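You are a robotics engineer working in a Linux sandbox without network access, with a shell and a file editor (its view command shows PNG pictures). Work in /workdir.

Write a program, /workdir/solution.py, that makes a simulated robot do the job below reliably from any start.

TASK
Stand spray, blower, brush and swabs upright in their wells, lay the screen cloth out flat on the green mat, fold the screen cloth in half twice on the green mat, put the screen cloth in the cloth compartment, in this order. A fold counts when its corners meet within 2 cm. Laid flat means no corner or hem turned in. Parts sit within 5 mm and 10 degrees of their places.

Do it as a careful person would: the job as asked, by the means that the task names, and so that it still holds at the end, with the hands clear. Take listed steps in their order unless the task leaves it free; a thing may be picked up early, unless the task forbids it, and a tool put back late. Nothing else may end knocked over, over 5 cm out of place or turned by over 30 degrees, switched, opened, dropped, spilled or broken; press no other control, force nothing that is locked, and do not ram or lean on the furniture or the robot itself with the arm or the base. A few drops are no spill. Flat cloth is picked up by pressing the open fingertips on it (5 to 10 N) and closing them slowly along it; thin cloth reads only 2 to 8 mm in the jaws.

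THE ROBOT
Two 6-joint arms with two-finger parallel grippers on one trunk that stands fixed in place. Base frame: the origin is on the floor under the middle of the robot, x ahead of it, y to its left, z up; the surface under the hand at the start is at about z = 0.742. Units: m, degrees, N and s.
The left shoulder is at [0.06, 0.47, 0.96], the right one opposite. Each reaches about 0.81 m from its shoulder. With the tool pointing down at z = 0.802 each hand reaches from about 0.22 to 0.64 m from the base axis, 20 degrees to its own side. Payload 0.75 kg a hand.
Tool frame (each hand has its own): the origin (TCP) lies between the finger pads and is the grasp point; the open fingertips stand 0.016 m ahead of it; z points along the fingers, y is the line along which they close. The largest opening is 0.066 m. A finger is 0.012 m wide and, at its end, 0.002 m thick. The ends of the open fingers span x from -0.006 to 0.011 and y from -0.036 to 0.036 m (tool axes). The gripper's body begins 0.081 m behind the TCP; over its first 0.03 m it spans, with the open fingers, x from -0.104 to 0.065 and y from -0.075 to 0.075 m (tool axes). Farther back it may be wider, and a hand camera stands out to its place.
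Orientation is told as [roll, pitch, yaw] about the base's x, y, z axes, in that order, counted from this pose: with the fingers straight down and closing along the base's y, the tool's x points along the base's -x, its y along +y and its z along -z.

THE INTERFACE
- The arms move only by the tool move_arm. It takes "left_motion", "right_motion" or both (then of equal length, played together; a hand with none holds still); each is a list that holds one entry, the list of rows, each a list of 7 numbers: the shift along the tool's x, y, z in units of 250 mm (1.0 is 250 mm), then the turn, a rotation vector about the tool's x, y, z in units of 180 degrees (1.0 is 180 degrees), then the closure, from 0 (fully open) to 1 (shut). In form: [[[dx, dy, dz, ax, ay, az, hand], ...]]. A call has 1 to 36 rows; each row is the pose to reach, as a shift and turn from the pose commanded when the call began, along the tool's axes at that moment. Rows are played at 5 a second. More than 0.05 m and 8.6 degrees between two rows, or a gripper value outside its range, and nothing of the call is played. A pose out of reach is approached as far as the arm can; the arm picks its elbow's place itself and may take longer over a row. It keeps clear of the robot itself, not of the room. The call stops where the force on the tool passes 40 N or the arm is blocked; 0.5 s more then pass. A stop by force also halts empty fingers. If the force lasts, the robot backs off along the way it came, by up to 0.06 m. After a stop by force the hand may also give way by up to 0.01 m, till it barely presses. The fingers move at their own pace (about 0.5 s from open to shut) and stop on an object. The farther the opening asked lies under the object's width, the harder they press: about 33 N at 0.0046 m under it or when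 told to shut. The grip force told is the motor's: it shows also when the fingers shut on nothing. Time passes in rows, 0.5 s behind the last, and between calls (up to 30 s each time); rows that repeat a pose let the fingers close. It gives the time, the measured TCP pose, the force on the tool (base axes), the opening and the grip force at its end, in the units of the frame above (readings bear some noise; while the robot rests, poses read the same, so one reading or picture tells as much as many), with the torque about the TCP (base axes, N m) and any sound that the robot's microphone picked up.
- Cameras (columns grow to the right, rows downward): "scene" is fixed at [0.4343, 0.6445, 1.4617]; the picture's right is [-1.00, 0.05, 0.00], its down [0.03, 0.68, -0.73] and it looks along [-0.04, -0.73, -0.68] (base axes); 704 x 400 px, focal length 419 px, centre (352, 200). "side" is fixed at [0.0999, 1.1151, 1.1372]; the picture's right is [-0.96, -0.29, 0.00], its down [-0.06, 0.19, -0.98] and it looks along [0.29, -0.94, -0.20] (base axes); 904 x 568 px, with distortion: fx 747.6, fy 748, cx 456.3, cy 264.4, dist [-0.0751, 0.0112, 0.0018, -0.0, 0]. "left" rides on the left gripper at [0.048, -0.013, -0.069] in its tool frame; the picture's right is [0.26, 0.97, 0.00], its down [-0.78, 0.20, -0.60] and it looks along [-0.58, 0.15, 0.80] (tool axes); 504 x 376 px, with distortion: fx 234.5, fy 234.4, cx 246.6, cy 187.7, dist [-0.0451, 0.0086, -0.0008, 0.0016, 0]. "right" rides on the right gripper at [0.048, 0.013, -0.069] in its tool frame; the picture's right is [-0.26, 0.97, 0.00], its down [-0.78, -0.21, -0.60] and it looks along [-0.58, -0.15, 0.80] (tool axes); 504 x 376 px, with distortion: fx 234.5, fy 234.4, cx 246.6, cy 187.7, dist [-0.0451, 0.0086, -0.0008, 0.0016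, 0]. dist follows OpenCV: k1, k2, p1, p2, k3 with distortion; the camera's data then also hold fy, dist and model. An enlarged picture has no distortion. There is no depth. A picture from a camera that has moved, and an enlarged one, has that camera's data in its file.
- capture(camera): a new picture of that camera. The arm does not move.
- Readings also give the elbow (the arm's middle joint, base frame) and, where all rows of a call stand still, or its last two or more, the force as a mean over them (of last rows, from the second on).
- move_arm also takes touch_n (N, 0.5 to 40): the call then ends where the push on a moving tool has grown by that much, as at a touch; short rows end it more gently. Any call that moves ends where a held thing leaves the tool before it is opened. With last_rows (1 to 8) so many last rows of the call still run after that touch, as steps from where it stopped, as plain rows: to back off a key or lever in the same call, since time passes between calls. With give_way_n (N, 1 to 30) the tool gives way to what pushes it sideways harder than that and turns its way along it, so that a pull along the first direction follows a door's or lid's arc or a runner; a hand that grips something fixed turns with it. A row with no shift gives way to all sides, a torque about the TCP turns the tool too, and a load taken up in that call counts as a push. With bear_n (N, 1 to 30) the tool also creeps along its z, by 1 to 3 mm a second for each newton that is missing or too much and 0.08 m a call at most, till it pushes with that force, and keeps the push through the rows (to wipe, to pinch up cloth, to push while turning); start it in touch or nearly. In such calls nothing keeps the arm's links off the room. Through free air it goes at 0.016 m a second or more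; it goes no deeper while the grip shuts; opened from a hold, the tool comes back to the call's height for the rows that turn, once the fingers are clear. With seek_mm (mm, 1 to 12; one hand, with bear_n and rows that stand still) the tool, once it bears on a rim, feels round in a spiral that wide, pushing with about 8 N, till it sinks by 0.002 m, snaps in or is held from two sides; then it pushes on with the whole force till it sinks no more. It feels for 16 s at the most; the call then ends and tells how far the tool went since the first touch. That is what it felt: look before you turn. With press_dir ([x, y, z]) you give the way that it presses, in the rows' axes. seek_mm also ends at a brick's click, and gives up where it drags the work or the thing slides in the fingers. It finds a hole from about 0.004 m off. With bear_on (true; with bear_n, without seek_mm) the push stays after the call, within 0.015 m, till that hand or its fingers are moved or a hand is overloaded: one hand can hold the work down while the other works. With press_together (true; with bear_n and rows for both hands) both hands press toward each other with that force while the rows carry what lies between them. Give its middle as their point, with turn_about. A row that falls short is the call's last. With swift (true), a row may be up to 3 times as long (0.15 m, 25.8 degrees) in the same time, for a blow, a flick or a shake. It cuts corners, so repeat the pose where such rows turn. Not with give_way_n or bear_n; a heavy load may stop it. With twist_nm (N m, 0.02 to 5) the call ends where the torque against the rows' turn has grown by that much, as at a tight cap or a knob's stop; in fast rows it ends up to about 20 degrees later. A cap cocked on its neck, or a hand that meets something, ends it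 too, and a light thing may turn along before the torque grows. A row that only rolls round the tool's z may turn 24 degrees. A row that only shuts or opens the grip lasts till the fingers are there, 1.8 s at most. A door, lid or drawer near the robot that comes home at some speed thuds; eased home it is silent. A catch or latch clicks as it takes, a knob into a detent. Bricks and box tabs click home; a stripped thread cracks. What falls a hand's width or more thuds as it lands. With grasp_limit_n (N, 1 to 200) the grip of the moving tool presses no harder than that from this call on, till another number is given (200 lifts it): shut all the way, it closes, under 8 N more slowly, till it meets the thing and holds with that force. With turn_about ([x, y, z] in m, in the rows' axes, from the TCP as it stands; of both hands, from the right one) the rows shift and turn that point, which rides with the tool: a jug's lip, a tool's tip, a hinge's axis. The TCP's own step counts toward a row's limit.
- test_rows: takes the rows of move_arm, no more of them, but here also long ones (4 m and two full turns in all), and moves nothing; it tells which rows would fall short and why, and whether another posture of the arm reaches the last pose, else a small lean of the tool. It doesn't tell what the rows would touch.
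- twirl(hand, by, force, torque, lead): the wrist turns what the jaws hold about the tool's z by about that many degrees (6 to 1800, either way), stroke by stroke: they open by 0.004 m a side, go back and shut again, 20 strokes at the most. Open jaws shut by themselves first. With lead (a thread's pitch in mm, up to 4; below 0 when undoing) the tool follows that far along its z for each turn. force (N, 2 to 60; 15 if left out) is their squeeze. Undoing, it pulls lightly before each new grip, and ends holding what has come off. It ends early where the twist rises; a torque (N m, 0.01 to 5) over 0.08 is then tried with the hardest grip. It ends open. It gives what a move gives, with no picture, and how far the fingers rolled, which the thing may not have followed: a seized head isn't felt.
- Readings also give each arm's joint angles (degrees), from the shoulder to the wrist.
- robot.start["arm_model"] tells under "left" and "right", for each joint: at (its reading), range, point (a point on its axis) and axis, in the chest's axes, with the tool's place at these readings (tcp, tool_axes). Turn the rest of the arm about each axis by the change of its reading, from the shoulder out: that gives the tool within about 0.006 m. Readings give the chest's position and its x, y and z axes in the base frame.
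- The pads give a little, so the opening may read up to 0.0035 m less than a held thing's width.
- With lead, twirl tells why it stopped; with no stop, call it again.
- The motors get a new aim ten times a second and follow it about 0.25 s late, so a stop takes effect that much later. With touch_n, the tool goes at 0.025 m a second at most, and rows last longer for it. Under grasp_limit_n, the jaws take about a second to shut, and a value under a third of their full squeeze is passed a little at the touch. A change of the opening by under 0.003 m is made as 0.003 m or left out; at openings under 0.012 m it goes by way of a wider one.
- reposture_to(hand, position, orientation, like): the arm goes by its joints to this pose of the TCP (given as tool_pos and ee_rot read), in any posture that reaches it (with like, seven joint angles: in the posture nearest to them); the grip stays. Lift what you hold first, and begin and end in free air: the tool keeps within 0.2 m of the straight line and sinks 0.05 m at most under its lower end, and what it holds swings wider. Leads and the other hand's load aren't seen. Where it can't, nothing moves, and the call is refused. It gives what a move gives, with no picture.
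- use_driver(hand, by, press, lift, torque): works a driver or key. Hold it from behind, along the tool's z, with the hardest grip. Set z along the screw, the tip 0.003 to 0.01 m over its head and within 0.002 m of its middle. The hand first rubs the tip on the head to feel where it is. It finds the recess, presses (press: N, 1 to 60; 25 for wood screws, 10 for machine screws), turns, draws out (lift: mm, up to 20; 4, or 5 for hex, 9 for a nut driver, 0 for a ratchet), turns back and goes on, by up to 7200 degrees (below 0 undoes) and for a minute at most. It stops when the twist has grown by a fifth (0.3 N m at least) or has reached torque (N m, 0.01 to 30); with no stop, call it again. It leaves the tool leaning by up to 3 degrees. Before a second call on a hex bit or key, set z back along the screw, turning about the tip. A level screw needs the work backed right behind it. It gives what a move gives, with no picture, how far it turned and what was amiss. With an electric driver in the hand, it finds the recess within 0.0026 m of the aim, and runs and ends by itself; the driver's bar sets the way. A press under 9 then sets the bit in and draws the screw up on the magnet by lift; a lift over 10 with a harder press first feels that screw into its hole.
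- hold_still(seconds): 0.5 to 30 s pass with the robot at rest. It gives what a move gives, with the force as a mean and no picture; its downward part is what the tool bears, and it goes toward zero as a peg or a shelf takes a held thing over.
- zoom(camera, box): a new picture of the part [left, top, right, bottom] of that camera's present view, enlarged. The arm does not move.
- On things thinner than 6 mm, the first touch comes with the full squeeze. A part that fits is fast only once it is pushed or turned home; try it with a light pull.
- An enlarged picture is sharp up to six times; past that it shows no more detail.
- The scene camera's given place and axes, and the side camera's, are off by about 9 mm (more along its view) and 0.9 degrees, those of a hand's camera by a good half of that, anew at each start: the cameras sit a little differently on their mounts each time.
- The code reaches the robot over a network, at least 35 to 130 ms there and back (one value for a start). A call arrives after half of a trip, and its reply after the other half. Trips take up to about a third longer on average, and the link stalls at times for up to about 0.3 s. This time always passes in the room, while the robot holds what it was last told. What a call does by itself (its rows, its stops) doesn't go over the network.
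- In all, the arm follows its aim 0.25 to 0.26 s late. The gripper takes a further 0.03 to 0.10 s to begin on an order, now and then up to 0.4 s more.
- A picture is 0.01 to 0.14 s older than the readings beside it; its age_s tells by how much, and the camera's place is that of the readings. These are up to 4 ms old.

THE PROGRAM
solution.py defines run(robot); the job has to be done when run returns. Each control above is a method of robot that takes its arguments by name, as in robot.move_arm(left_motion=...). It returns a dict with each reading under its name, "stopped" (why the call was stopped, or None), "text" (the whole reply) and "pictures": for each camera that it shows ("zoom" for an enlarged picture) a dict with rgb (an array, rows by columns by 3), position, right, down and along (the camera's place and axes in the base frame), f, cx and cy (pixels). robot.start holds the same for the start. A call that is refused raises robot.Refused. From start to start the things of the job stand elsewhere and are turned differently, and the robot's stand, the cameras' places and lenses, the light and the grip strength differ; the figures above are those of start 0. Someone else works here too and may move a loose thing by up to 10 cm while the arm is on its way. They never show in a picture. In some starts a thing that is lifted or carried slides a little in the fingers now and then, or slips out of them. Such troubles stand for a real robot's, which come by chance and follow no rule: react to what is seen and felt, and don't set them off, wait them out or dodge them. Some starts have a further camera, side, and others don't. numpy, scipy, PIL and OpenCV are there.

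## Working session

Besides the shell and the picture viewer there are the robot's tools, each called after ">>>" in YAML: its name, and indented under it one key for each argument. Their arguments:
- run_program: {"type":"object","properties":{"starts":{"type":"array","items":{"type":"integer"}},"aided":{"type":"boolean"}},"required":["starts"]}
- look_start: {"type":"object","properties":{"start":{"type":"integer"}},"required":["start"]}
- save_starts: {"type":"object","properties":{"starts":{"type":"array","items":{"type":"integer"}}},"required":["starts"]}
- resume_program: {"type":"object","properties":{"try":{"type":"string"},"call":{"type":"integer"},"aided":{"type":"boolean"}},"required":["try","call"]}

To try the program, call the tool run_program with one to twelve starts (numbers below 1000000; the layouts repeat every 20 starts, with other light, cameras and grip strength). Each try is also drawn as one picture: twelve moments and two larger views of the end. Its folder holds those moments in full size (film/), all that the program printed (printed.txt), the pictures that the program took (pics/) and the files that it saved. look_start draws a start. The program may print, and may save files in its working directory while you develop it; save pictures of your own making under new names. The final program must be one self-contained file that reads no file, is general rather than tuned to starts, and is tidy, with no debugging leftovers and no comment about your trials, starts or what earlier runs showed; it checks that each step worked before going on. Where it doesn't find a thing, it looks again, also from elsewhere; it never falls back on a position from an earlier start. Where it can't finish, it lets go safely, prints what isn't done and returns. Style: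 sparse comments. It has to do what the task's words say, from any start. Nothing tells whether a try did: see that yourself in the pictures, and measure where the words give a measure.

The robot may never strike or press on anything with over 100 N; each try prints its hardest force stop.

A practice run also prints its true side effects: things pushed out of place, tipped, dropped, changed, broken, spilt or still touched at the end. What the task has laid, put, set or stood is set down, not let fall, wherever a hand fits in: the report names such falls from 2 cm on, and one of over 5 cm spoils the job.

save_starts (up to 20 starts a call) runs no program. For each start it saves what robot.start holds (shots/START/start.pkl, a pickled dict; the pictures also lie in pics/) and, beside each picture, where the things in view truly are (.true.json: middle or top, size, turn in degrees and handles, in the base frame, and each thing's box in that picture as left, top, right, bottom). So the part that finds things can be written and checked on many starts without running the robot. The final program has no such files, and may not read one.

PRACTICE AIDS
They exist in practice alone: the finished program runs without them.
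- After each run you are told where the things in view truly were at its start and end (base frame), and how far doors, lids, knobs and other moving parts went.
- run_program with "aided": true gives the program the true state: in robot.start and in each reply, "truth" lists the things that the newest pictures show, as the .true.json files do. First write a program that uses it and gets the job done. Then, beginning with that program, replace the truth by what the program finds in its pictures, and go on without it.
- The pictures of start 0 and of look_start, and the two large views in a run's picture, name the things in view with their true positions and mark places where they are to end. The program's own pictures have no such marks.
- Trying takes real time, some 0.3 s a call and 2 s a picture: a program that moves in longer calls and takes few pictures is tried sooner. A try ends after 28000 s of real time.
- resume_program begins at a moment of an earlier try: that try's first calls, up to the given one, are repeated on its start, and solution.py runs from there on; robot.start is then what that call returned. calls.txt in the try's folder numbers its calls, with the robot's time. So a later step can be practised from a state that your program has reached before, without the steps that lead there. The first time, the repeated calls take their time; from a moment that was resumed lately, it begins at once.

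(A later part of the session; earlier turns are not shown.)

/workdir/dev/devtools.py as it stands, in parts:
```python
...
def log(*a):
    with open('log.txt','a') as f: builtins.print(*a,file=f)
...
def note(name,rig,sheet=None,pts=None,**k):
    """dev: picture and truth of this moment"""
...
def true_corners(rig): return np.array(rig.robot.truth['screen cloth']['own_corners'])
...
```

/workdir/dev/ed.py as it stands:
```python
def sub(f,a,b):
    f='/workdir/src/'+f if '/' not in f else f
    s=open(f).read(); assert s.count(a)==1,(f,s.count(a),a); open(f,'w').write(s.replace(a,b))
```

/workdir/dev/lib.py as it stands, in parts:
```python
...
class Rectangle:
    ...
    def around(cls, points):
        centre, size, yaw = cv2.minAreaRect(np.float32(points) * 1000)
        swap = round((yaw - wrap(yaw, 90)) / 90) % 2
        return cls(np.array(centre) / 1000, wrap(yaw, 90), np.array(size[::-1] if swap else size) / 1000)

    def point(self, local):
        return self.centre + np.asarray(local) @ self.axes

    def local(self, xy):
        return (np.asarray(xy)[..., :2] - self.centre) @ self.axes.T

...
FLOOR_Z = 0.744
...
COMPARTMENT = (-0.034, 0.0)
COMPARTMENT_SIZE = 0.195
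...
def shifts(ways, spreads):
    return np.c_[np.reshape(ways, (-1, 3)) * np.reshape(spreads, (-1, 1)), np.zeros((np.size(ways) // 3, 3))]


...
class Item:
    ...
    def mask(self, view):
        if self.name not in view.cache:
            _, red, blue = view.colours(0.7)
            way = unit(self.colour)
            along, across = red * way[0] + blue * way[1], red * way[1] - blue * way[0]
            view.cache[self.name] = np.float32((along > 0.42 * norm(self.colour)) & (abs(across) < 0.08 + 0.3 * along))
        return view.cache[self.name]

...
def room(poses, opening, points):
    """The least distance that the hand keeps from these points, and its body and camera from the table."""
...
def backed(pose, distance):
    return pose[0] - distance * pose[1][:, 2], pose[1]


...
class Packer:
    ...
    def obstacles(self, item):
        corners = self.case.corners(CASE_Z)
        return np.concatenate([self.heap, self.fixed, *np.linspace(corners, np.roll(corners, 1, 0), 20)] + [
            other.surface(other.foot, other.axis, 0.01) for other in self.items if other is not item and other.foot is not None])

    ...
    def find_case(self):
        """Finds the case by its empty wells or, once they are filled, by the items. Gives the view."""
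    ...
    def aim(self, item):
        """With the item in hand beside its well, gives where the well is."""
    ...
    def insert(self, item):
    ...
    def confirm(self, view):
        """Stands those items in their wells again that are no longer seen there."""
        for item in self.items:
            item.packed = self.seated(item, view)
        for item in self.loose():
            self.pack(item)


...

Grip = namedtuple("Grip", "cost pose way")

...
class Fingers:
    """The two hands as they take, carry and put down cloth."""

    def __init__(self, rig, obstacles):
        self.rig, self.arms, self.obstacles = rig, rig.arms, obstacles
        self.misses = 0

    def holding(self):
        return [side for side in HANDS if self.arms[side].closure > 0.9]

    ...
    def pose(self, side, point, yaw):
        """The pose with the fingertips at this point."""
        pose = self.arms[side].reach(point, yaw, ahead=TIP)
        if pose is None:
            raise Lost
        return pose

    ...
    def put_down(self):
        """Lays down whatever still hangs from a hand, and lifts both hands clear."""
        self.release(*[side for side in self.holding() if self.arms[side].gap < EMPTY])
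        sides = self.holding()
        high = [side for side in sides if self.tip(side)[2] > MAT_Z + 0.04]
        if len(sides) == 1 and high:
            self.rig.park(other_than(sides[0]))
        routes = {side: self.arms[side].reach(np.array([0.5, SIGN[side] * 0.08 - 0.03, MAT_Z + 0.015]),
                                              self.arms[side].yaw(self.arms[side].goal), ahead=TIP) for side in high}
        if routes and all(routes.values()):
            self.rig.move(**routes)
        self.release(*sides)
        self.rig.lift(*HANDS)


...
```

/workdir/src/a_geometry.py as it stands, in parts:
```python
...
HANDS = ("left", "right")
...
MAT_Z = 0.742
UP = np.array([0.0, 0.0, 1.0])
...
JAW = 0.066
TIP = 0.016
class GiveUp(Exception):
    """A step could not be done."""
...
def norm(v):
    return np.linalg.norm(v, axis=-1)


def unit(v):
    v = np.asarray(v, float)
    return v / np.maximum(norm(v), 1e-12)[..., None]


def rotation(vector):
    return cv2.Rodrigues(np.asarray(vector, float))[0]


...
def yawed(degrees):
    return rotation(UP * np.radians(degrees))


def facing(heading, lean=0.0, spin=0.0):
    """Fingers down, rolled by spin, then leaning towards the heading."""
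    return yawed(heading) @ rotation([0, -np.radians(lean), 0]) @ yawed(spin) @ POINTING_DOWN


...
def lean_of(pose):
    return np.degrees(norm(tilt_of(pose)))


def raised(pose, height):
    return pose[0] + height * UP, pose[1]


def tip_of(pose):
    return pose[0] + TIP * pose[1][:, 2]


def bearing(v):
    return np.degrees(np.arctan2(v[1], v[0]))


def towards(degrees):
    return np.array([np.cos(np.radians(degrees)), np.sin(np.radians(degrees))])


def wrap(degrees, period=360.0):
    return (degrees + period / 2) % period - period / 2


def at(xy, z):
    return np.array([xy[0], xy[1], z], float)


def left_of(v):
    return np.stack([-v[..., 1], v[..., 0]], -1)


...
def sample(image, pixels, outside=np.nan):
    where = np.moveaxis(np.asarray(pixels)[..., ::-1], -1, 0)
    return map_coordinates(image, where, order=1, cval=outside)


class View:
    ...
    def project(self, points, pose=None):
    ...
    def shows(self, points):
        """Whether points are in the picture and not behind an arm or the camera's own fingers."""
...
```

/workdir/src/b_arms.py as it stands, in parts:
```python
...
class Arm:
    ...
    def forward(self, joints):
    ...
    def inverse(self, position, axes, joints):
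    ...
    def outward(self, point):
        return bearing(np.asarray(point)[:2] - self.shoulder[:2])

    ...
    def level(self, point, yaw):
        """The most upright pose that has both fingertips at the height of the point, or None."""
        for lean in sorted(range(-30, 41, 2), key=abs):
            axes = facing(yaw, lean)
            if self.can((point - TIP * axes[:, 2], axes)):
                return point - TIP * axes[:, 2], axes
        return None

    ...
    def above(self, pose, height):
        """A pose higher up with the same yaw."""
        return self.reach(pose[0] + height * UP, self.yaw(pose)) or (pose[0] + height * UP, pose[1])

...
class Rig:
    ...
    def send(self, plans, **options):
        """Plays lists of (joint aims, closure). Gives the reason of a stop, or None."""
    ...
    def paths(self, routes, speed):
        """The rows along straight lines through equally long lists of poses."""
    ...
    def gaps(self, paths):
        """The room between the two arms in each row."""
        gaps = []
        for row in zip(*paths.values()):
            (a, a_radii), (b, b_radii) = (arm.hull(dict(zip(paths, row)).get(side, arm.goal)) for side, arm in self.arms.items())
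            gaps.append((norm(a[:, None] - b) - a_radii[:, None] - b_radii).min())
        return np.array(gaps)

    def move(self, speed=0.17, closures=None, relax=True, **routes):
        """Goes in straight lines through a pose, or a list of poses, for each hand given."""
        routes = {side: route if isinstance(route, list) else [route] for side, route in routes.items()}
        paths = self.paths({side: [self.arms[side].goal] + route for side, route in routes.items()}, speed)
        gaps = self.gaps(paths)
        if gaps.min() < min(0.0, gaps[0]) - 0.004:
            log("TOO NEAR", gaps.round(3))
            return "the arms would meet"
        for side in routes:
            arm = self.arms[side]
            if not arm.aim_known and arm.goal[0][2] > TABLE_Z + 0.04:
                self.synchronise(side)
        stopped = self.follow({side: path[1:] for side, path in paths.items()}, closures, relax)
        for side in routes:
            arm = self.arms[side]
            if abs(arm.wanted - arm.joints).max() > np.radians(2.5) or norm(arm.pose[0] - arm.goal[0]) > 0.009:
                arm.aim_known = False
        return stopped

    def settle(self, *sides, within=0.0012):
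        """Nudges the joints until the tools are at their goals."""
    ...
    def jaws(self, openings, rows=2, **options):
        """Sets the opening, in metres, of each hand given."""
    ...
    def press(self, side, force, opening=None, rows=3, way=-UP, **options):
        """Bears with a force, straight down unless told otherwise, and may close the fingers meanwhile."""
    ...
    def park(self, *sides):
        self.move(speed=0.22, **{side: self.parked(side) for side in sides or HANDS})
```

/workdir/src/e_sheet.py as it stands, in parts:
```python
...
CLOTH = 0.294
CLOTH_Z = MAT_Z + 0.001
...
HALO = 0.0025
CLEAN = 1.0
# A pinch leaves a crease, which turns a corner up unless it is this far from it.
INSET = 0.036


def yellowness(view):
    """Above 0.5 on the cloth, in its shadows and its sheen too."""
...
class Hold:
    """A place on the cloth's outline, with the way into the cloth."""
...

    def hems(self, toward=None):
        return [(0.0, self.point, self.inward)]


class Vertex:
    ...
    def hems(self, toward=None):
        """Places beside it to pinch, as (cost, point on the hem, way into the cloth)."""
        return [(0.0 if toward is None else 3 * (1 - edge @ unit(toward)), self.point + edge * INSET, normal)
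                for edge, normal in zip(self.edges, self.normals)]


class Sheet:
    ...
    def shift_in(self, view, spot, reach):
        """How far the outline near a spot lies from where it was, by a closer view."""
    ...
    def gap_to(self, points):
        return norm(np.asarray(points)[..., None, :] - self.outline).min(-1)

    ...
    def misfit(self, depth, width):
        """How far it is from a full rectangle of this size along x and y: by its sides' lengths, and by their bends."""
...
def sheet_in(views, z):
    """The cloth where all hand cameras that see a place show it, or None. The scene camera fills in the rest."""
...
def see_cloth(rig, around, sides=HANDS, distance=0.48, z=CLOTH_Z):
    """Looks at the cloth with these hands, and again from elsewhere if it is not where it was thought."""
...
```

View /workdir/tmp/g.png

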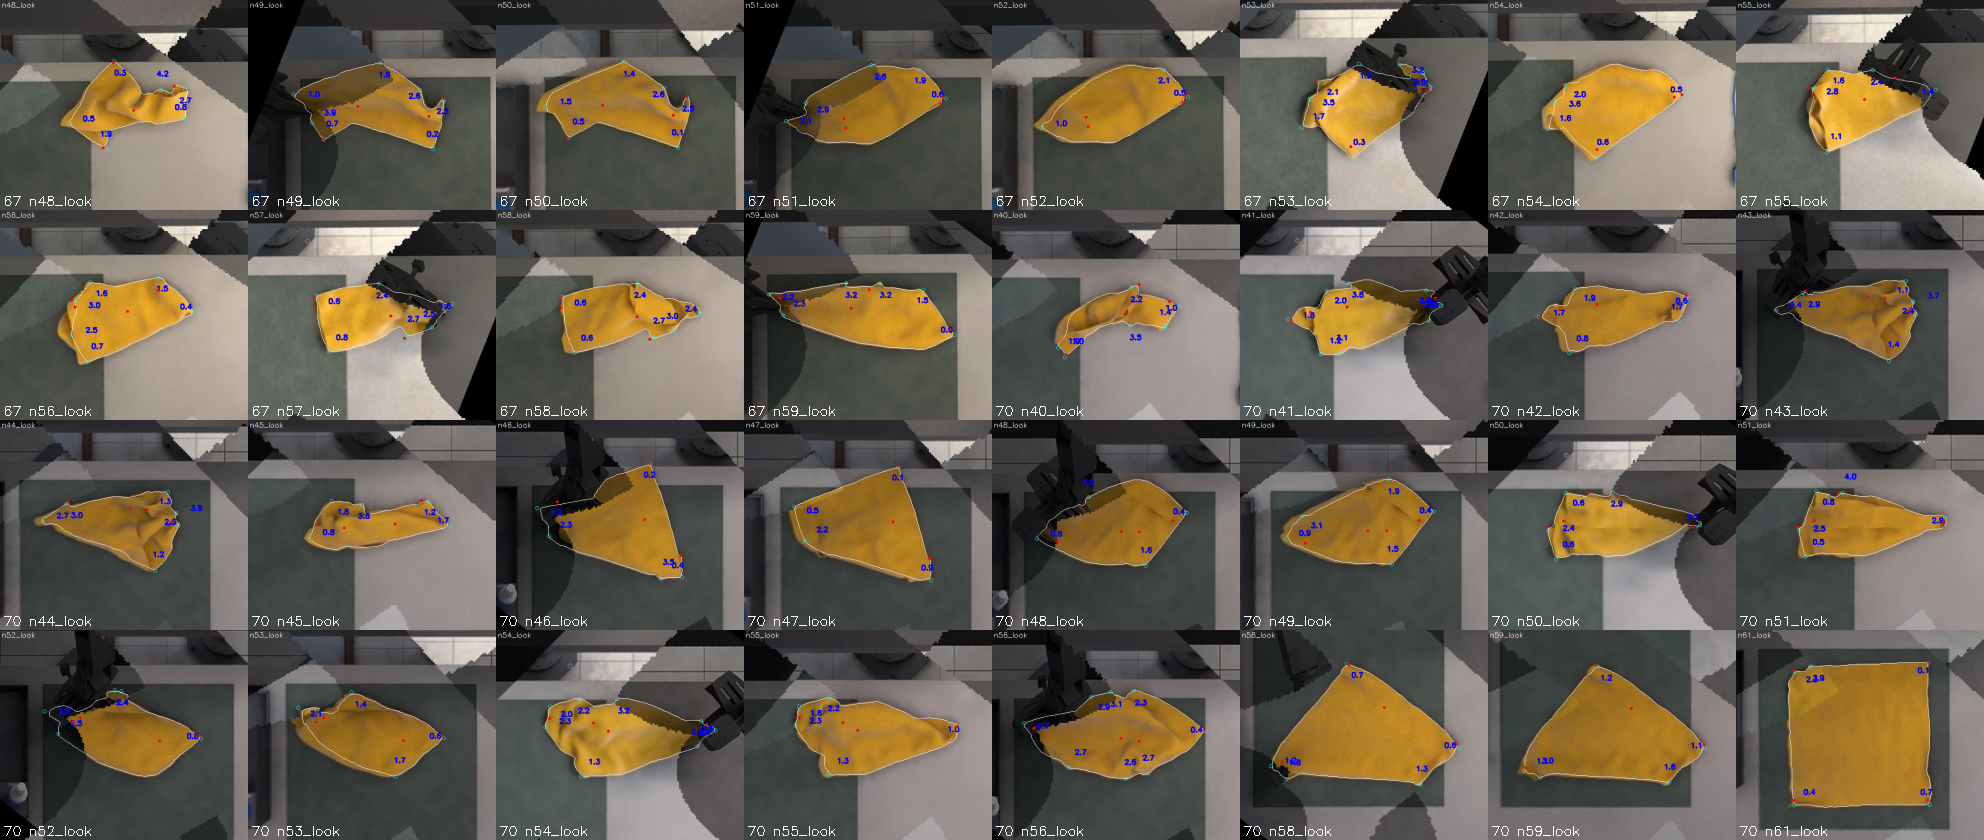

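```bash
cd /workdir; cp -r src bak/src_1740
cat > src/g_fingers.py <<'E'
# ---------------------------------------------------------------- taking and putting down cloth

PINCH = 0.043
PINCH_FORCE = 7
EMPTY = 0.0006
SIGN = {"left": 1, "right": -1}

Grip = namedtuple("Grip", "cost pose way")


def other_than(side):
    return HANDS[side == "left"]


def tipped(point, axes):
    """The pose with the fingertips at this point."""
    return point - TIP * axes[:, 2], axes


def pitched(pose, way, degrees):
    """The pose turned about its fingertips, so that they point more to this way."""
    return tipped(tip_of(pose), rotation(np.radians(-degrees) * at(left_of(way), 0)) @ pose[1])


class Fingers:
    """The two hands as they take, carry and put down cloth."""

    def __init__(self, rig, obstacles):
        self.rig, self.arms, self.obstacles = rig, rig.arms, obstacles
        self.misses = 0

    def holding(self):
        return [side for side in HANDS if self.arms[side].closure > 0.9]

    def tip(self, side):
        return tip_of(self.arms[side].pose)

    def pose(self, side, point, yaw):
        pose = self.arms[side].reach(point, yaw, ahead=TIP)
        if pose is None:
            raise Lost
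        return pose

    def grips(self, side, spots, keys=(), swings=(0, 20, -20)):
        """Grips at these spots from which the keys, as (point, turn), can be reached; the best first."""
        arm, grips = self.arms[side], []
        for (cost, middle, way), swing, turn in itertools.product(spots, swings, (90, -90)):
            closing = bearing(way) + swing
            pose = arm.level(at(middle, CLOTH_Z), closing + turn)
            if pose is None or middle[0] < 0.262 or room([pose, raised(pose, 0.05)], PINCH, self.obstacles) < 0.006:
                continue
            route = [pose, arm.reach(pose[0] + 0.12 * UP, closing + turn)]
            route += [arm.reach(key, closing + turn + more, ahead=TIP) for key, more in keys]
            if all(route):
                rolls = np.array([wrap(arm.yaw(step) - arm.outward(step[0])) for step in route])
                if abs(np.diff(rolls)).max() < 170:
                    grips.append(Grip(cost + abs(swing) / 10 + lean_of(pose) / 20 + abs(rolls).max() / 120, pose, towards(closing)))
        return sorted(grips, key=lambda grip: grip.cost)

    def approach(self, sheet, poses, opening, height, reach=0.01):
        """Checks from close by where the cloth is, and brings the open fingers down to this height over the poses."""
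        rig, over = self.rig, {side: self.arms[side].above(pose, 0.12) for side, pose in poses.items()}
        closures = dict.fromkeys(poses, 1 - opening / JAW)
        if rig.move(speed=0.22, closures=closures, **over):
            rig.park(*poses)
            if rig.move(speed=0.22, closures=closures, **over):
                raise Lost
        if sheet:
            poses = {side: (pose[0] + at(sheet.shift_in(rig.look(side), tip_of(pose)[:2], reach), 0), pose[1])
                     for side, pose in poses.items()}
        stopped = rig.move(speed=0.14, **{side: raised(pose, height + 0.02) for side, pose in poses.items()})
        rig.settle(*poses, within=0.0015)
        if stopped or any(norm(self.arms[side].pose[0] - self.arms[side].goal[0]) > 0.008 for side in poses):
            raise Lost
        rig.move(speed=0.06, relax=False, **{side: raised(pose, height) for side, pose in poses.items()})

    def pinch(self, sheet, grips, opening=PINCH, height=0.002, tries=3):
        """Presses the open fingertips on the cloth and closes them. A hand that misses tries again farther in."""
        self.misses += 1
        for attempt in range(tries):
            self.approach(sheet, {side: (grip.pose[0] + at(grip.way, 0) * 0.004 * attempt, grip.pose[1])
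                                  for side, grip in grips.items()}, opening, height, 0.03 if attempt else 0.01)
            for side in grips:
                self.rig.press(side, PINCH_FORCE, bear_on=True)
            for side in grips:
                for rows in (6, 2, 2):
                    if not self.rig.press(side, PINCH_FORCE, 0.0, rows=rows):
                        break
            goals = {side: self.arms[side].goal for side in grips}
            for lift in (0.004, 0.018):
                self.rig.move(speed=0.06, **{side: raised(goal, lift) for side, goal in goals.items()})
            log("pinched", [(side, self.arms[side].gap) for side in grips])
            grips = {side: grip for side, grip in grips.items() if self.arms[side].gap < EMPTY}
            if not grips:
                self.misses = 0
                return
        raise Lost

    def clasp(self, side):
        """Closes the fingers round a loop of cloth, without pressing on what lies under it."""
        self.rig.jaws({side: 0.0}, rows=6)
        self.rig.jaws({side: 0.0})
        log("clasped", self.arms[side].gap)

    def carry(self, speed, **routes):
        stopped = self.rig.move(speed=speed, **routes)
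        if stopped or any(self.arms[side].gap < EMPTY for side in routes):
            raise Lost

    def smooth(self, shifts, force=4):
        """Presses the held pleats on the mat and opens them, while each hand slides by its shift."""
        plans = {}
        for side, shift in shifts.items():
            arm = self.arms[side]
            self.rig.press(side, force, bear_on=True)
            plans[side] = [(arm.inverse(arm.aim[0] + at(shift, 0) * part, arm.aim[1], arm.wanted), 1 - min(1.0, 2 * part) * PINCH / JAW)
                           for part in np.arange(1, 11) / 10]
        self.rig.send(plans, bear_n=force)
        for side in shifts:
            arm = self.arms[side]
            arm.aim = (at(arm.aim[0], arm.forward(arm.joints)[0][2]), arm.aim[1])
            arm.goal, arm.wanted, arm.aim_known = arm.pose, arm.joints, False
        self.rig.lift(*shifts)

    def release(self, *sides, opening=0.03):
        if sides:
            self.rig.jaws(dict.fromkeys(sides, opening), rows=3)
            self.rig.lift(*sides)

    def put_down(self):
        """Lays down whatever still hangs from a hand, and lifts both hands clear."""
        self.release(*[side for side in self.holding() if self.arms[side].gap < EMPTY])
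        sides = self.holding()
        high = [side for side in sides if self.tip(side)[2] > MAT_Z + 0.04]
        if len(sides) == 1 and high:
            self.rig.park(other_than(sides[0]))
        routes = {side: self.arms[side].reach(np.array([0.45, SIGN[side] * 0.12 - 0.05, MAT_Z + 0.015]),
                                              self.arms[side].yaw(self.arms[side].goal), ahead=TIP) for side in high}
        if routes and all(routes.values()):
            self.rig.move(**routes)
        self.release(*sides)
        self.rig.lift(*HANDS)
E
cat > src/h_spread.py <<'E'
# ---------------------------------------------------------------- spreading the cloth

# The fingertips' x from the mat's middle and their height as the cloth hangs and as it is laid.
# It touches down on a shallow slope, so that its lower end trails and is not folded under.
AWAY = [(-0.1, 0.3), (-0.21, 0.255), (-0.085, 0.18), (0.05, 0.05), (0.08, 0.012)]
HOME = [(0.07, 0.285), (0.16, 0.25), (0.075, 0.203), (-0.06, 0.07)]
HOME_END = -0.1


class Lay:
    """The way of both hands as they hang the cloth up between them and lay it on the mat."""

    def __init__(self, mat, steps, turn=0):
        self.frame, self.steps = Rectangle(mat.point([0, 0.022]), mat.yaw + turn, mat.size), steps
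        self.way = unit(self.frame.axes[0] * (steps[-1][0] - steps[1][0]))

    def points(self, side, span):
        return [at(self.frame.point([x, SIGN[side] * span / 2]), MAT_Z + height) for x, height in self.steps]

    def poses(self, arm, yaw, span):
        """The poses of one hand, with the yaw nearest to this one that it can have in them all."""
        for change in sorted(range(-180, 180, 15), key=abs):
            poses = [arm.reach(point, yaw + change, ahead=TIP) for point in self.points(arm.side, span)]
            if all(poses):
                return poses
        raise Lost


class Spreader:
    """Works the cloth out of its heap until it lies flat on the mat."""

    def __init__(self, fingers, mat):
        self.fingers, self.rig, self.mat = fingers, fingers.rig, mat
        self.around, self.trail = mat.point([-0.1, 0.22]), None
        self.away, self.home = Lay(mat, AWAY), Lay(mat, HOME)

    def look(self):
        sheet = see_cloth(self.rig, self.around, [side for side in HANDS if side not in self.fingers.holding()])
        self.around = sheet.centre
        note("look", self.rig, sheet)
        return sheet

    def hanging(self, side):
        """How far the cloth hangs down from this hand, as the other hand and the scene camera see it."""
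        rig, tip, watcher = self.rig, self.fingers.tip(side), self.rig.arms[other_than(side)]
        out = watcher.outward(tip)
        rig.move(speed=0.22, **{watcher.side: (at(watcher.shoulder[:2] + 0.25 * towards(out), 0.92), facing(out, 12))})
        points = tip + np.mgrid[-0.08:0.08:0.005, -0.08:0.08:0.005, MAT_Z - tip[2]:0:0.005].reshape(3, -1).T
        views = [rig.look(watcher.side), rig.look("scene")]
        yellow = np.array([sample(yellowness(view), view.project(points), 0) > 0.5 for view in views])
        inside = yellow.any(0) & (yellow | ~np.array([view.shows(points) for view in views])).all(0)
        length = tip[2] - np.sort(points[inside, 2])[3] if inside.sum() > 50 else 0.0
        log("hanging", round(length, 3), "true", round(tip[2] - true_corners(rig)[:, 2].min(), 3), inside.sum())
        return max(length, 0.2)

    def track(self, side, length=0.37):
        """The fingertips' places as one hand hangs the cloth up and draws it out."""
        top, end = np.array([0.45, -0.13 * SIGN[side]]), np.array([0.33, 0.305 * SIGN[side]])
        steps = (0, 0.41), (0, min(0.41, length + 0.012)), (0.33, length - 0.06), (0.93, 0.035), (1, 0.016)
        return [at(top + (end - top) * part, MAT_Z + height) for part, height in steps]

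    def draw_out(self, sheet, corner):
        """Hangs the cloth up by a corner, or else by its middle, and draws it out. Gives whether it could."""
        if corner:
            spots, inward = corner.spots(), corner.inward
        else:
            depth = cv2.distanceTransform(sheet.mask.astype(np.uint8), cv2.DIST_L2, 3)
            middle = sheet.grid.xy[np.unravel_index(depth.argmax(), depth.shape)]
            spots, inward = [(0, middle, way) for way in towards(np.arange(0, 180, 30)).T], None
        spot, choices = spots[0][1], []
        for side in HANDS:
            track = self.track(side)
            turn = 0 if inward is None else wrap(bearing(track[0] - track[-1]) - bearing(inward))
            keys = [(at(spot, 0.9), 0), (at((spot + track[0][:2]) / 2, 1.1), turn / 2)] + [(key, turn) for key in track]
            choices += [(side, grip, keys) for grip in self.fingers.grips(side, spots, keys)]
        if not choices:
            return False
        fingers, (side, grip, keys) = self.fingers, min(choices, key=lambda choice: choice[1].cost)
        self.rig.park(other_than(side))
        fingers.pinch(sheet if corner else None, {side: grip}, height=0.002 if corner else 0.012)
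        yaw = self.rig.arms[side].yaw(grip.pose)
        route, yaw = [fingers.pose(side, key, yaw + turn) for key, turn in keys[:3]], yaw + keys[-1][1]
        for _ in range(2):
            self.around, self.trail = self.mat.point([-0.05, 0.12]), None
            fingers.carry(0.19, **{side: route})
            length = self.hanging(side)
            track = self.track(side, length)
            fingers.carry(0.17, **{side: [fingers.pose(side, key, yaw) for key in track[1:]]})
            self.trail = unit((track[0] - track[-1])[:2])
            self.around = track[-1][:2] + 0.6 * length * self.trail
            if length < 1.12 * CLOTH or self.widen(side):
                break
            route = [fingers.pose(side, key, yaw) for key in (at(self.around, 1.1), track[0])]
        return True

    def swing(self, poses, turn, lay):
        """The routes that lift both hands from these poses, take them round by the turn and on through the lay."""
        half, routes = (tip_of(poses["left"]) - tip_of(poses["right"])) / 2, {}
        for side, arm in self.rig.arms.items():
            lifted = arm.above(poses[side], 0.06)
            rest = lay.poses(arm, arm.yaw(lifted) + turn, 2 * norm(half))
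            position, axes = arm.line(lifted, rest[0], 2)[0]
            bulge = SIGN[side] * (1 - np.cos(np.radians(turn / 2))) * yawed(turn / 2) @ half
            routes[side] = [lifted, arm.reach(position + bulge, arm.yaw((position, axes))) or (position, axes)] + rest
        return routes

    def pair_up(self, options, turn, lay):
        """The best grips with which the arms stay apart, or None. A hand without options keeps its hold."""
        arms = self.rig.arms
        for pair in sorted(itertools.product(*options.values()), key=lambda pair: sum(grip.cost for grip in pair))[:10]:
            grips = dict(zip(options, pair))
            poses = {side: grips[side].pose if side in grips else arm.goal for side, arm in arms.items()}
            with contextlib.suppress(Lost):
                routes = {side: [arms[side].above(poses[side], 0.12 * (side in grips)), poses[side]] + route
                          for side, route in self.swing(poses, turn, lay).items()}
                if self.rig.gaps(self.rig.paths(routes, 0.4)).min() > 0.006:
                    return grips
        return None

    def plan_lay(self, left, right, lay, held=None):
        """The cost, the grips and the turn that bring two holds on the cloth side by side; or None."""
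        line = left.point - right.point
        turn, options = wrap(lay.frame.yaw + 90 - bearing(line)), {}
        for side, spots in ("left", left.spots(-line)), ("right", right.spots(line)):
            if side != held:
                keys = [(point, turn) for point in lay.points(side, norm(line) - INSET)]
                options[side] = line[1] > -0.05 and self.fingers.grips(side, spots, keys)
                if not options[side]:
                    return None
        grips = self.pair_up(options, turn, lay)
        return grips and (abs(turn) / 60 + sum(grip.cost for grip in grips.values()), grips, turn)

    def hang_and_lay(self, turn, lay):
        """Hangs what both hands hold up between them at the first step, pulls it taut and carries it through the others."""
        fingers, arms = self.fingers, self.rig.arms
        self.around, self.trail = self.mat.point([-0.03, 0.03]), None
        span = norm(fingers.tip("left") - fingers.tip("right"))
        routes = self.swing({side: arm.goal for side, arm in arms.items()}, turn, lay)
        fingers.carry(0.17, **{side: route[:3] for side, route in routes.items()})
        for _ in range(2):
            self.rig.press("right", 2, rows=15, way=-at(lay.frame.axes[1], 0))
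            span, before = norm(fingers.tip("left") - fingers.tip("right")) - 0.002, span
            if span < before + 0.035:
                break
        log("span", span, [arm.gap for arm in arms.values()])
        note("hung", self.rig)
        routes = {side: lay.poses(arms[side], arms[side].yaw(route[-1]), span) for side, route in routes.items()}
        fingers.carry(0.17, **{side: route[1:2] for side, route in routes.items()})
        fingers.carry(0.14, **{side: route[2:] for side, route in routes.items()})
        self.trail = -lay.way

    def set_flat(self):
        """Ends a lay towards the robot: the hem is set down pointing ahead, and the pleats are pulled open."""
        frame, way, routes = self.home.frame, self.home.way, {}
        for side, arm in self.rig.arms.items():
            spot = frame.point([HOME_END, frame.local(tip_of(arm.goal))[1]])
            axes = facing(frame.yaw + 90 + 180 * round((arm.yaw(arm.goal) - frame.yaw - 90) / 180))
            for pitch in range(30, -1, -3):
                routes[side] = [pitched(tipped(at(spot - way * back, MAT_Z + height), axes), way, degrees)
                                for back, height, degrees in ((0, 0.037, pitch), (0.02, 0.009, pitch), (0.02, 0.006, -4))]
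                if all(map(arm.can, routes[side])):
                    break
            else:
                raise Lost
        self.fingers.carry(0.07, **routes)
        self.fingers.smooth({side: 0.065 * way + 0.009 * SIGN[side] * frame.axes[1] for side in HANDS})

    def lag(self, sheet, point):
        """How far a point lies from the end that hung lowest. That end is a true corner, and not a fold."""
        return np.inf if self.trail is None else (sheet.outline @ self.trail).max() - point @ self.trail

    def lay_by_best(self, sheet, pairs, held=None):
        """Lays the cloth by the best of these pairs of holds, given as (cost, left one, right one)."""
        def plans():
            for cost, left, right in sorted(pairs, key=lambda pair: pair[0])[:60]:
                line = left.point - right.point
                last = (isinstance(left, Vertex) and isinstance(right, Vertex) and norm(line) > CLOTH - 0.02
                        and (sheet.centre - right.point) @ left_of(line) < 0)
                lay = self.home if last else self.away
                plan = self.plan_lay(left, right, lay, held)
                if plan:
                    log("  plan", round(cost + plan[0], 2), round(cost, 2), [(type(h).__name__, h.point, round(float(h.flaw), 2)) for h in (left, right)], "turn", round(plan[2]), last)
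                    yield cost + plan[0], *plan[1:], lay

        plan = min(itertools.islice(plans(), 6), key=lambda plan: plan[0], default=None)
        if plan is None:
            return False
        _, grips, turn, lay = plan
        self.fingers.pinch(sheet, grips)
        self.hang_and_lay(turn, lay)
        if lay is self.home:
            self.set_flat()
        return True

    def lay_by_hem(self, sheet, held=None):
        """Lays the cloth by two holds that look like the ends of one hem, if there are such."""
        holds, spread, pairs = sheet.holds(), sheet.area / CLOTH ** 2, []
        holds += [v for v in sheet.vertices if v.flaw >= CLEAN and self.lag(sheet, v.tip) < 0.02 and 50 < v.angle < 130]
        ends = {side: [Hold(self.fingers.tip(side)[:2])] if side == held else holds for side in HANDS}
        slack = DEEP if held else 0.0
        for left, right in itertools.product(*ends.values()):
            span = norm(left.point - right.point)
            if not 0.21 - slack / 2 < span < CLOTH + 0.012:
                continue
            trailing = any(self.lag(sheet, hold.point) < 0.05 and (held or isinstance(hold, Vertex)) for hold in (left, right))
            if spread > 0.76 or trailing and (held or spread > 0.53):
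                sag = max(0.0, sheet.gap_to(np.linspace(left.point, right.point, 12)[2:-2]).max() - slack)
                if sag < 0.03:
                    short = abs(CLOTH - slack - span)
                    pairs.append((2 * (left.flaw + right.flaw) + sag / 0.012 + short / 0.04 - trailing, left, right))
        return self.lay_by_best(sheet, pairs, held)

    def widen(self, held):
        """With a corner in hand, lays the cloth by a hem near the opposite corner, then by the next corner."""
        sheet, anchor = self.look(), Hold(self.fingers.tip(held)[:2])
        reach = norm(sheet.outline - anchor.point)
        log("widen", held, reach.max())
        pairs = []
        for hold in sheet.holds(0.02) if reach.max() > 1.08 * CLOTH else ():
            aside = norm(hold.point - sheet.outline[reach.argmax()])
            if abs(aside - 0.095) < 0.035 and isinstance(hold, Hold):
                cost = abs(aside - 0.09) / 0.02 + 2 * hold.flaw - norm(hold.point - anchor.point) / 0.03
                pairs.append((cost, *(anchor, hold)[::SIGN[held]]))
        if not self.lay_by_best(sheet, pairs, held):
            return False
        self.fingers.release(other_than(held))
        self.lay_by_hem(self.look(), held)
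        return True

    def step(self, sheet):
        """One move that brings the cloth nearer to lying flat. After misses it tries other holds."""
        misses = self.fingers.misses
        if misses < 2 and self.lay_by_hem(sheet):
            return
        if self.trail is None:
            corners = [(v.flaw - 4 * norm(v.point - sheet.centre), v) for v in sheet.vertices if v.flaw < CLEAN]
        else:
            corners = [(v.flaw + self.lag(sheet, v.tip) / 0.025, v) for v in sheet.vertices if self.lag(sheet, v.tip) < 0.06]
        corners = [v for _, v in sorted(corners, key=lambda corner: corner[0])][max(0, misses - 1):]
        log("draw", self.trail, misses, [(v.point, round(v.flaw, 2)) for v in corners])
        any(self.draw_out(sheet, corner) for corner in corners + [None])
E
cat > src/i_folds.py <<'E'
# ---------------------------------------------------------------- folding and stowing the cloth

HALF = CLOTH / 2
ROUNDS = 30
# How far the sides of a flat cloth may be off in length and in straightness.
FLAT = (0.012, 0.0105)
CLOTH_STEPS = ["lay the cloth out flat", "fold it once", "fold it a second time", "put it in its compartment"]
# The first fold is laid a little askew, which brings the folded edge within the left arm's reach.
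FOLD = [(0.0, 0.157), (0.08, 0.147), (0.03, 0.122), (-0.077, 0.04), (-0.117, 0.012)]
FOLD_TURN = -15
TWO_LAYERS = 0.0025
LOOP = 0.04


class Folder(Spreader):
    """Spreads the cloth, folds it twice by hanging it doubled, and lays it into the case."""

    def __init__(self, fingers, mat, packer):
        super().__init__(fingers, mat)
        self.packer, self.done, self.tolerance = packer, 0, np.array(FLAT)
        self.fold, self.margin = Lay(mat, FOLD, FOLD_TURN), 0.007

    def lies_as(self, sheet, depth, width, within):
        """Whether the cloth lies on the mat, about square to it, as a rectangle of this size."""
        log("misfit", depth, width, np.round(sheet.misfit(depth, width), 4), round(sheet.box.yaw, 1))
        return ((np.array(sheet.misfit(depth, width)) < within).all() and abs(sheet.box.yaw) < 28
                and (abs(self.mat.local(sheet.outline)) < self.mat.size / 2 + HALO).all())

    def fold_first(self, sheet):
        """Pinches the cloth up at the middles of its sides, so that it hangs doubled, and lays it down so."""
        options, turn = {}, self.fold.frame.yaw - sheet.box.yaw
        for side, (near, far) in zip(HANDS[::-1], sheet.corners().swapaxes(0, 1)):
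            middle = (near + far) / 2 - SIGN[side] * 0.014 * sheet.box.axes[1]
            options[side] = self.fingers.grips(side, [(0, middle, unit(far - near))], (), (0,))
        grips = self.pair_up(options, turn, self.fold)
        if grips is None:
            return self.step(sheet)
        self.fingers.pinch(sheet, grips, LOOP, tries=1)
        self.done, self.margin = 2, 0.007
        self.hang_and_lay(turn, self.fold)

    def lay_packet(self, yaw, frame, x, floor, length):
        """Lays the packet that hangs from the right hand around this place on a frame's x axis, its fold to the right."""
        end = HALF / 2
        steps = ((0.13, length + 0.045), (end, length + 0.003), (end - 0.035, length - 0.02),
                 (end + 0.03 - length, 0.045), (end - length, 0.016))
        route = [self.fingers.pose("right", at(frame.point([x, y]), floor + height), yaw) for y, height in steps]
        self.around, self.trail = frame.point([x, 0]), unit([1, 1])
        self.fingers.carry(0.12, right=route[:1])
        self.fingers.carry(0.1, right=route[1:])
        self.fingers.release("right", opening=0.035)

    def fold_second(self, strip):
        """The left hand pleats the folded edge and lifts it. The right one takes the ridge of both layers that rises."""
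        fingers, rig, (left, right) = self.fingers, self.rig, self.rig.arms.values()
        near, far = strip.corners().mean(1)
        inward = unit(far - near)
        heading, spot = bearing(inward), near + self.margin * inward + 0.002 * left_of(inward)
        pleat = next(filter(left.can, (tipped(at(spot, CLOTH_Z), facing(heading - skew, 35)) for skew in range(0, 13, 2))), None)
        if pleat is None:
            return self.step(strip)
        rig.park("right")
        fingers.pinch(strip, {"left": Grip(0, pleat, inward)}, 0.046, tries=1)
        spot = fingers.tip("left")[:2]
        if left.gap < TWO_LAYERS:
            self.done, self.margin = 2 if self.margin > 0.003 else 0, self.margin - 0.002
            return fingers.smooth({"left": np.zeros(2)})
        fingers.carry(0.06, left=tipped(at(spot, MAT_Z + RIDGE_LIFT), pleat[1]))
        ridge = tipped(at(spot + 0.048 * inward, MAT_Z + 0.029), facing(heading, -26))
        rig.move(speed=0.2, closures={"right": 1 - 0.05 / JAW}, right=tipped(tip_of(ridge) + at(0.07 * inward, 0.08), facing(heading, -16)))
        rig.move(speed=0.1, close=True, right=backed(ridge, 0.04))
        rig.settle("right")
        rig.move(speed=0.06, close=True, right=ridge)
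        rig.settle("right")
        note("ridge", rig, pts=around(at(spot + 0.05 * inward, 0.76), 0.1))
        fingers.clasp("right")
        rig.jaws({"left": 0.025})
        rig.move(speed=0.1, close=True, left=[backed(left.goal, 0.03), raised(backed(left.goal, 0.03), 0.06)])
        rig.park("left")
        self.done = 3 if right.gap > TWO_LAYERS else 0
        fingers.carry(0.1, right=fingers.pose("right", at(spot + 0.068 * inward, MAT_Z + 0.152), heading))
        note("doubled", rig, pts=around(at(spot + 0.05 * inward, 0.82), 0.12))
        self.lay_packet(self.mat.yaw, self.mat, -0.06, MAT_Z, HALF - 0.025)

    def stow(self, packet):
        """Takes the packet by the loop of its fold and lays it into the compartment. Gives whether it lies inside."""
        fingers, packer = self.fingers, self.packer
        packer.find_case()
        fingers.obstacles = packer.obstacles(None)
        case, (start, end) = packer.case, packet.corners().mean(0)
        way = unit(end - start)
        yaw = bearing(way) - 90
        fingers.approach(packet, {"right": fingers.pose("right", at(start + 0.012 * way, MAT_Z), yaw)}, LOOP, 0.006)
        self.rig.settle("right")
        fingers.clasp("right")
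        tip = fingers.tip("right")[:2]
        length = (end - tip) @ way
        fingers.carry(0.1, right=[fingers.pose("right", at(tip + ahead * way, MAT_Z + height), yaw)
                                  for ahead, height in ((0.005, 0.05), (0.04, 0.1), (0.05, length + 0.04))])
        note("lifted", self.rig, pts=around(at(tip + 0.05 * way, 0.82), 0.12))
        self.lay_packet(case.yaw, case, COMPARTMENT[0], FLOOR_Z, length)
        view = packer.find_case()
        packet = sheet_in([view, self.rig.look("scene")], FLOOR_Z + 0.007)
        packer.confirm(view)
        if packet is None:
            return False
        packet.views = [view, view]
        note("stowed", self.rig, packet)
        log("off", packer.case.local(packet.box.centre) - COMPARTMENT, packet.box.yaw - packer.case.yaw, packet.misfit(HALF, HALF))
        return (abs(packer.case.local(packet.outline) - COMPARTMENT).max() < COMPARTMENT_SIZE / 2
                and abs(packet.box.size - HALF).max() < 0.025)

    def work(self):
        for _ in range(ROUNDS):
            sheet = self.look()
            with contextlib.suppress(Lost):
                if self.done == 3 and self.lies_as(sheet, HALF, HALF, 0.03):
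                    if self.stow(sheet):
                        return
                elif self.done == 2 and self.lies_as(sheet, HALF, CLOTH, 0.025):
                    self.fold_second(sheet)
                elif self.lies_as(sheet, CLOTH, CLOTH, self.tolerance):
                    self.done = 1
                    self.fold_first(sheet)
                else:
                    self.done = 0
                    if max(sheet.misfit(CLOTH, CLOTH)) < 0.03:
                        self.tolerance = np.minimum(self.tolerance + 0.002, 1.5 * np.array(FLAT))
                    self.step(sheet)
            self.fingers.put_down()
        raise GiveUp("the cloth could not be folded")
E
python3 - <<'E'
import sys; sys.path.insert(0,'dev')
from ed import sub
sub('src/i_folds.py',"LOOP = 0.04\n","LOOP = 0.04\nRIDGE_LIFT = 0.08\n")
sub('src/e_sheet.py',"""# A pinch leaves a crease, which turns a corner up unless it is this far from it.
INSET = 0.036
""","""# A pinch leaves a crease that would turn a corner up, so it is made this far along a hem, and just inside it.
DEEP = 0.0445
INSET = 0.0175
""")
sub('src/e_sheet.py',"""    def hems(self, toward=None):
        return [(0.0, self.point, self.inward)]""","""    def spots(self, toward=None):
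        return [] if self.inward is None else [(0.0, self.point + 0.007 * self.inward, self.inward)]""")
sub('src/e_sheet.py',"""    def hems(self, toward=None):
        \"\"\"Places beside it to pinch, as (cost, point on the hem, way into the cloth).\"\"\"
        return [(0.0 if toward is None else 3 * (1 - edge @ unit(toward)), self.point + edge * INSET, normal)
                for edge, normal in zip(self.edges, self.normals)]""","""    def spots(self, toward=None):
        \"\"\"Places to pinch, as (cost, middle, way of closing); the best closes across the way to the other hand.\"\"\"
        return [(0.0 if toward is None else 4 * abs(edge @ unit(toward)), self.point + DEEP * edge + INSET * normal, edge)
                for edge, normal in zip(self.edges, self.normals)]""")
sub('src/b_arms.py',"""    def move(self, speed=0.17, closures=None, relax=True, **routes):
        \"\"\"Goes in straight lines through a pose, or a list of poses, for each hand given.\"\"\"""","""    def move(self, speed=0.17, closures=None, relax=True, close=False, **routes):
        \"\"\"Goes in straight lines through a pose, or a list of poses, for each hand given. They may only meet if close.\"\"\"""")
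sub('src/b_arms.py',"if gaps.min() < min(0.0, gaps[0]) - 0.004:","if gaps.min() < min(0.0, gaps[0]) - 0.004 and not close:")
E
cat >> dev/devtools.py <<'E'
class _Suppress:
    def __init__(s, *k): s.k = k
    def __enter__(s): pass
    def __exit__(s, t, v, tb):
        if t is None or not issubclass(t, s.k): return False
        fr = traceback.extract_tb(tb)
        if fr[0].name == 'work': log('LOST', ['File line %d, in %s' % (f.lineno, f.name) for f in fr][-3:])
        return True
class contextlib: suppress = _Suppress
E
grep -n "LOST" dev/sm.py; grep -n "^COMPARTMENT" src/*.py; sed -n 1,12p src/a_geometry.py; grep -n "def shows" -A32 src/a_geometry.py
```

```text
18:        elif l.startswith('LOST'): out.append('LOST:'+'>'.join(re.findall(r', in (\w+)',l)[-2:]))
src/d_items.py:6:COMPARTMENT = (-0.034, 0.0)
src/d_items.py:7:COMPARTMENT_SIZE = 0.195
"""Packs a cleaning kit: four upright items into their wells, then the cloth, flattened and folded twice."""
import contextlib
import itertools
from collections import namedtuple

import cv2
import numpy as np
from scipy.ndimage import gaussian_filter, map_coordinates
from scipy.optimize import least_squares
from scipy.spatial import cKDTree
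from scipy.spatial.transform import Rotation

157:    def shows(self, points):
158-        """Whether points are in the picture and not behind an arm or the camera's own fingers."""
159-        rays = unit(points - self.position)
160-        free = self.inside(self.project(points), 2)
161-        for centre, radius in self.balls:
162-            free &= rays @ (centre - self.position) < np.sqrt(max(norm(centre - self.position) ** 2 - radius ** 2, 0))
163-        if self.tool is not None:
164-            eye, rays = (self.position - self.tool[0]) @ self.tool[1], rays @ self.tool[1]
165-            depth = (points - self.tool[0]) @ self.tool[1][:, 2]
166-            for back in np.linspace(0, 0.075, 22):
167-                p = eye + rays * ((TIP + 0.003 - back - eye[2]) / np.maximum(rays[..., 2:], 0.01))
168-                beyond = abs(p[..., 1]) - self.gap / 2
169-                free &= ((depth < p[..., 2]) | (abs(p[..., 0] - 0.001) > 0.009 + 0.2 * back)
170-                         | (beyond < -0.0015) | (beyond > 0.008 + 0.6 * back))
171-        return free
172-
173-    def logs(self, blur):
174-        if blur not in self.cache:
175-            self.cache[blur] = cv2.split(np.log(cv2.GaussianBlur(self.rgb.astype(np.float32), (0, 0), blur) + 3))
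176-        return self.cache[blur]
177-
178-    def colours(self, blur=0.8):
179-        """Log brightness and the log ratios red/green and blue/green."""
180-        red, green, blue = self.logs(blur)
181-        return (red + green + blue) / 3, red - green, blue - green
182-
183-
184-class Raster:
185-    """A grid on a level plane, onto which views are warped. Rows run along x, columns along y."""
186-
187-    def __init__(self, low, high, step):
188-        self.low, self.step = np.asarray(low, float), step
189-        self.shape = tuple(np.ceil((np.asarray(high) - self.low) / step).astype(int))
```

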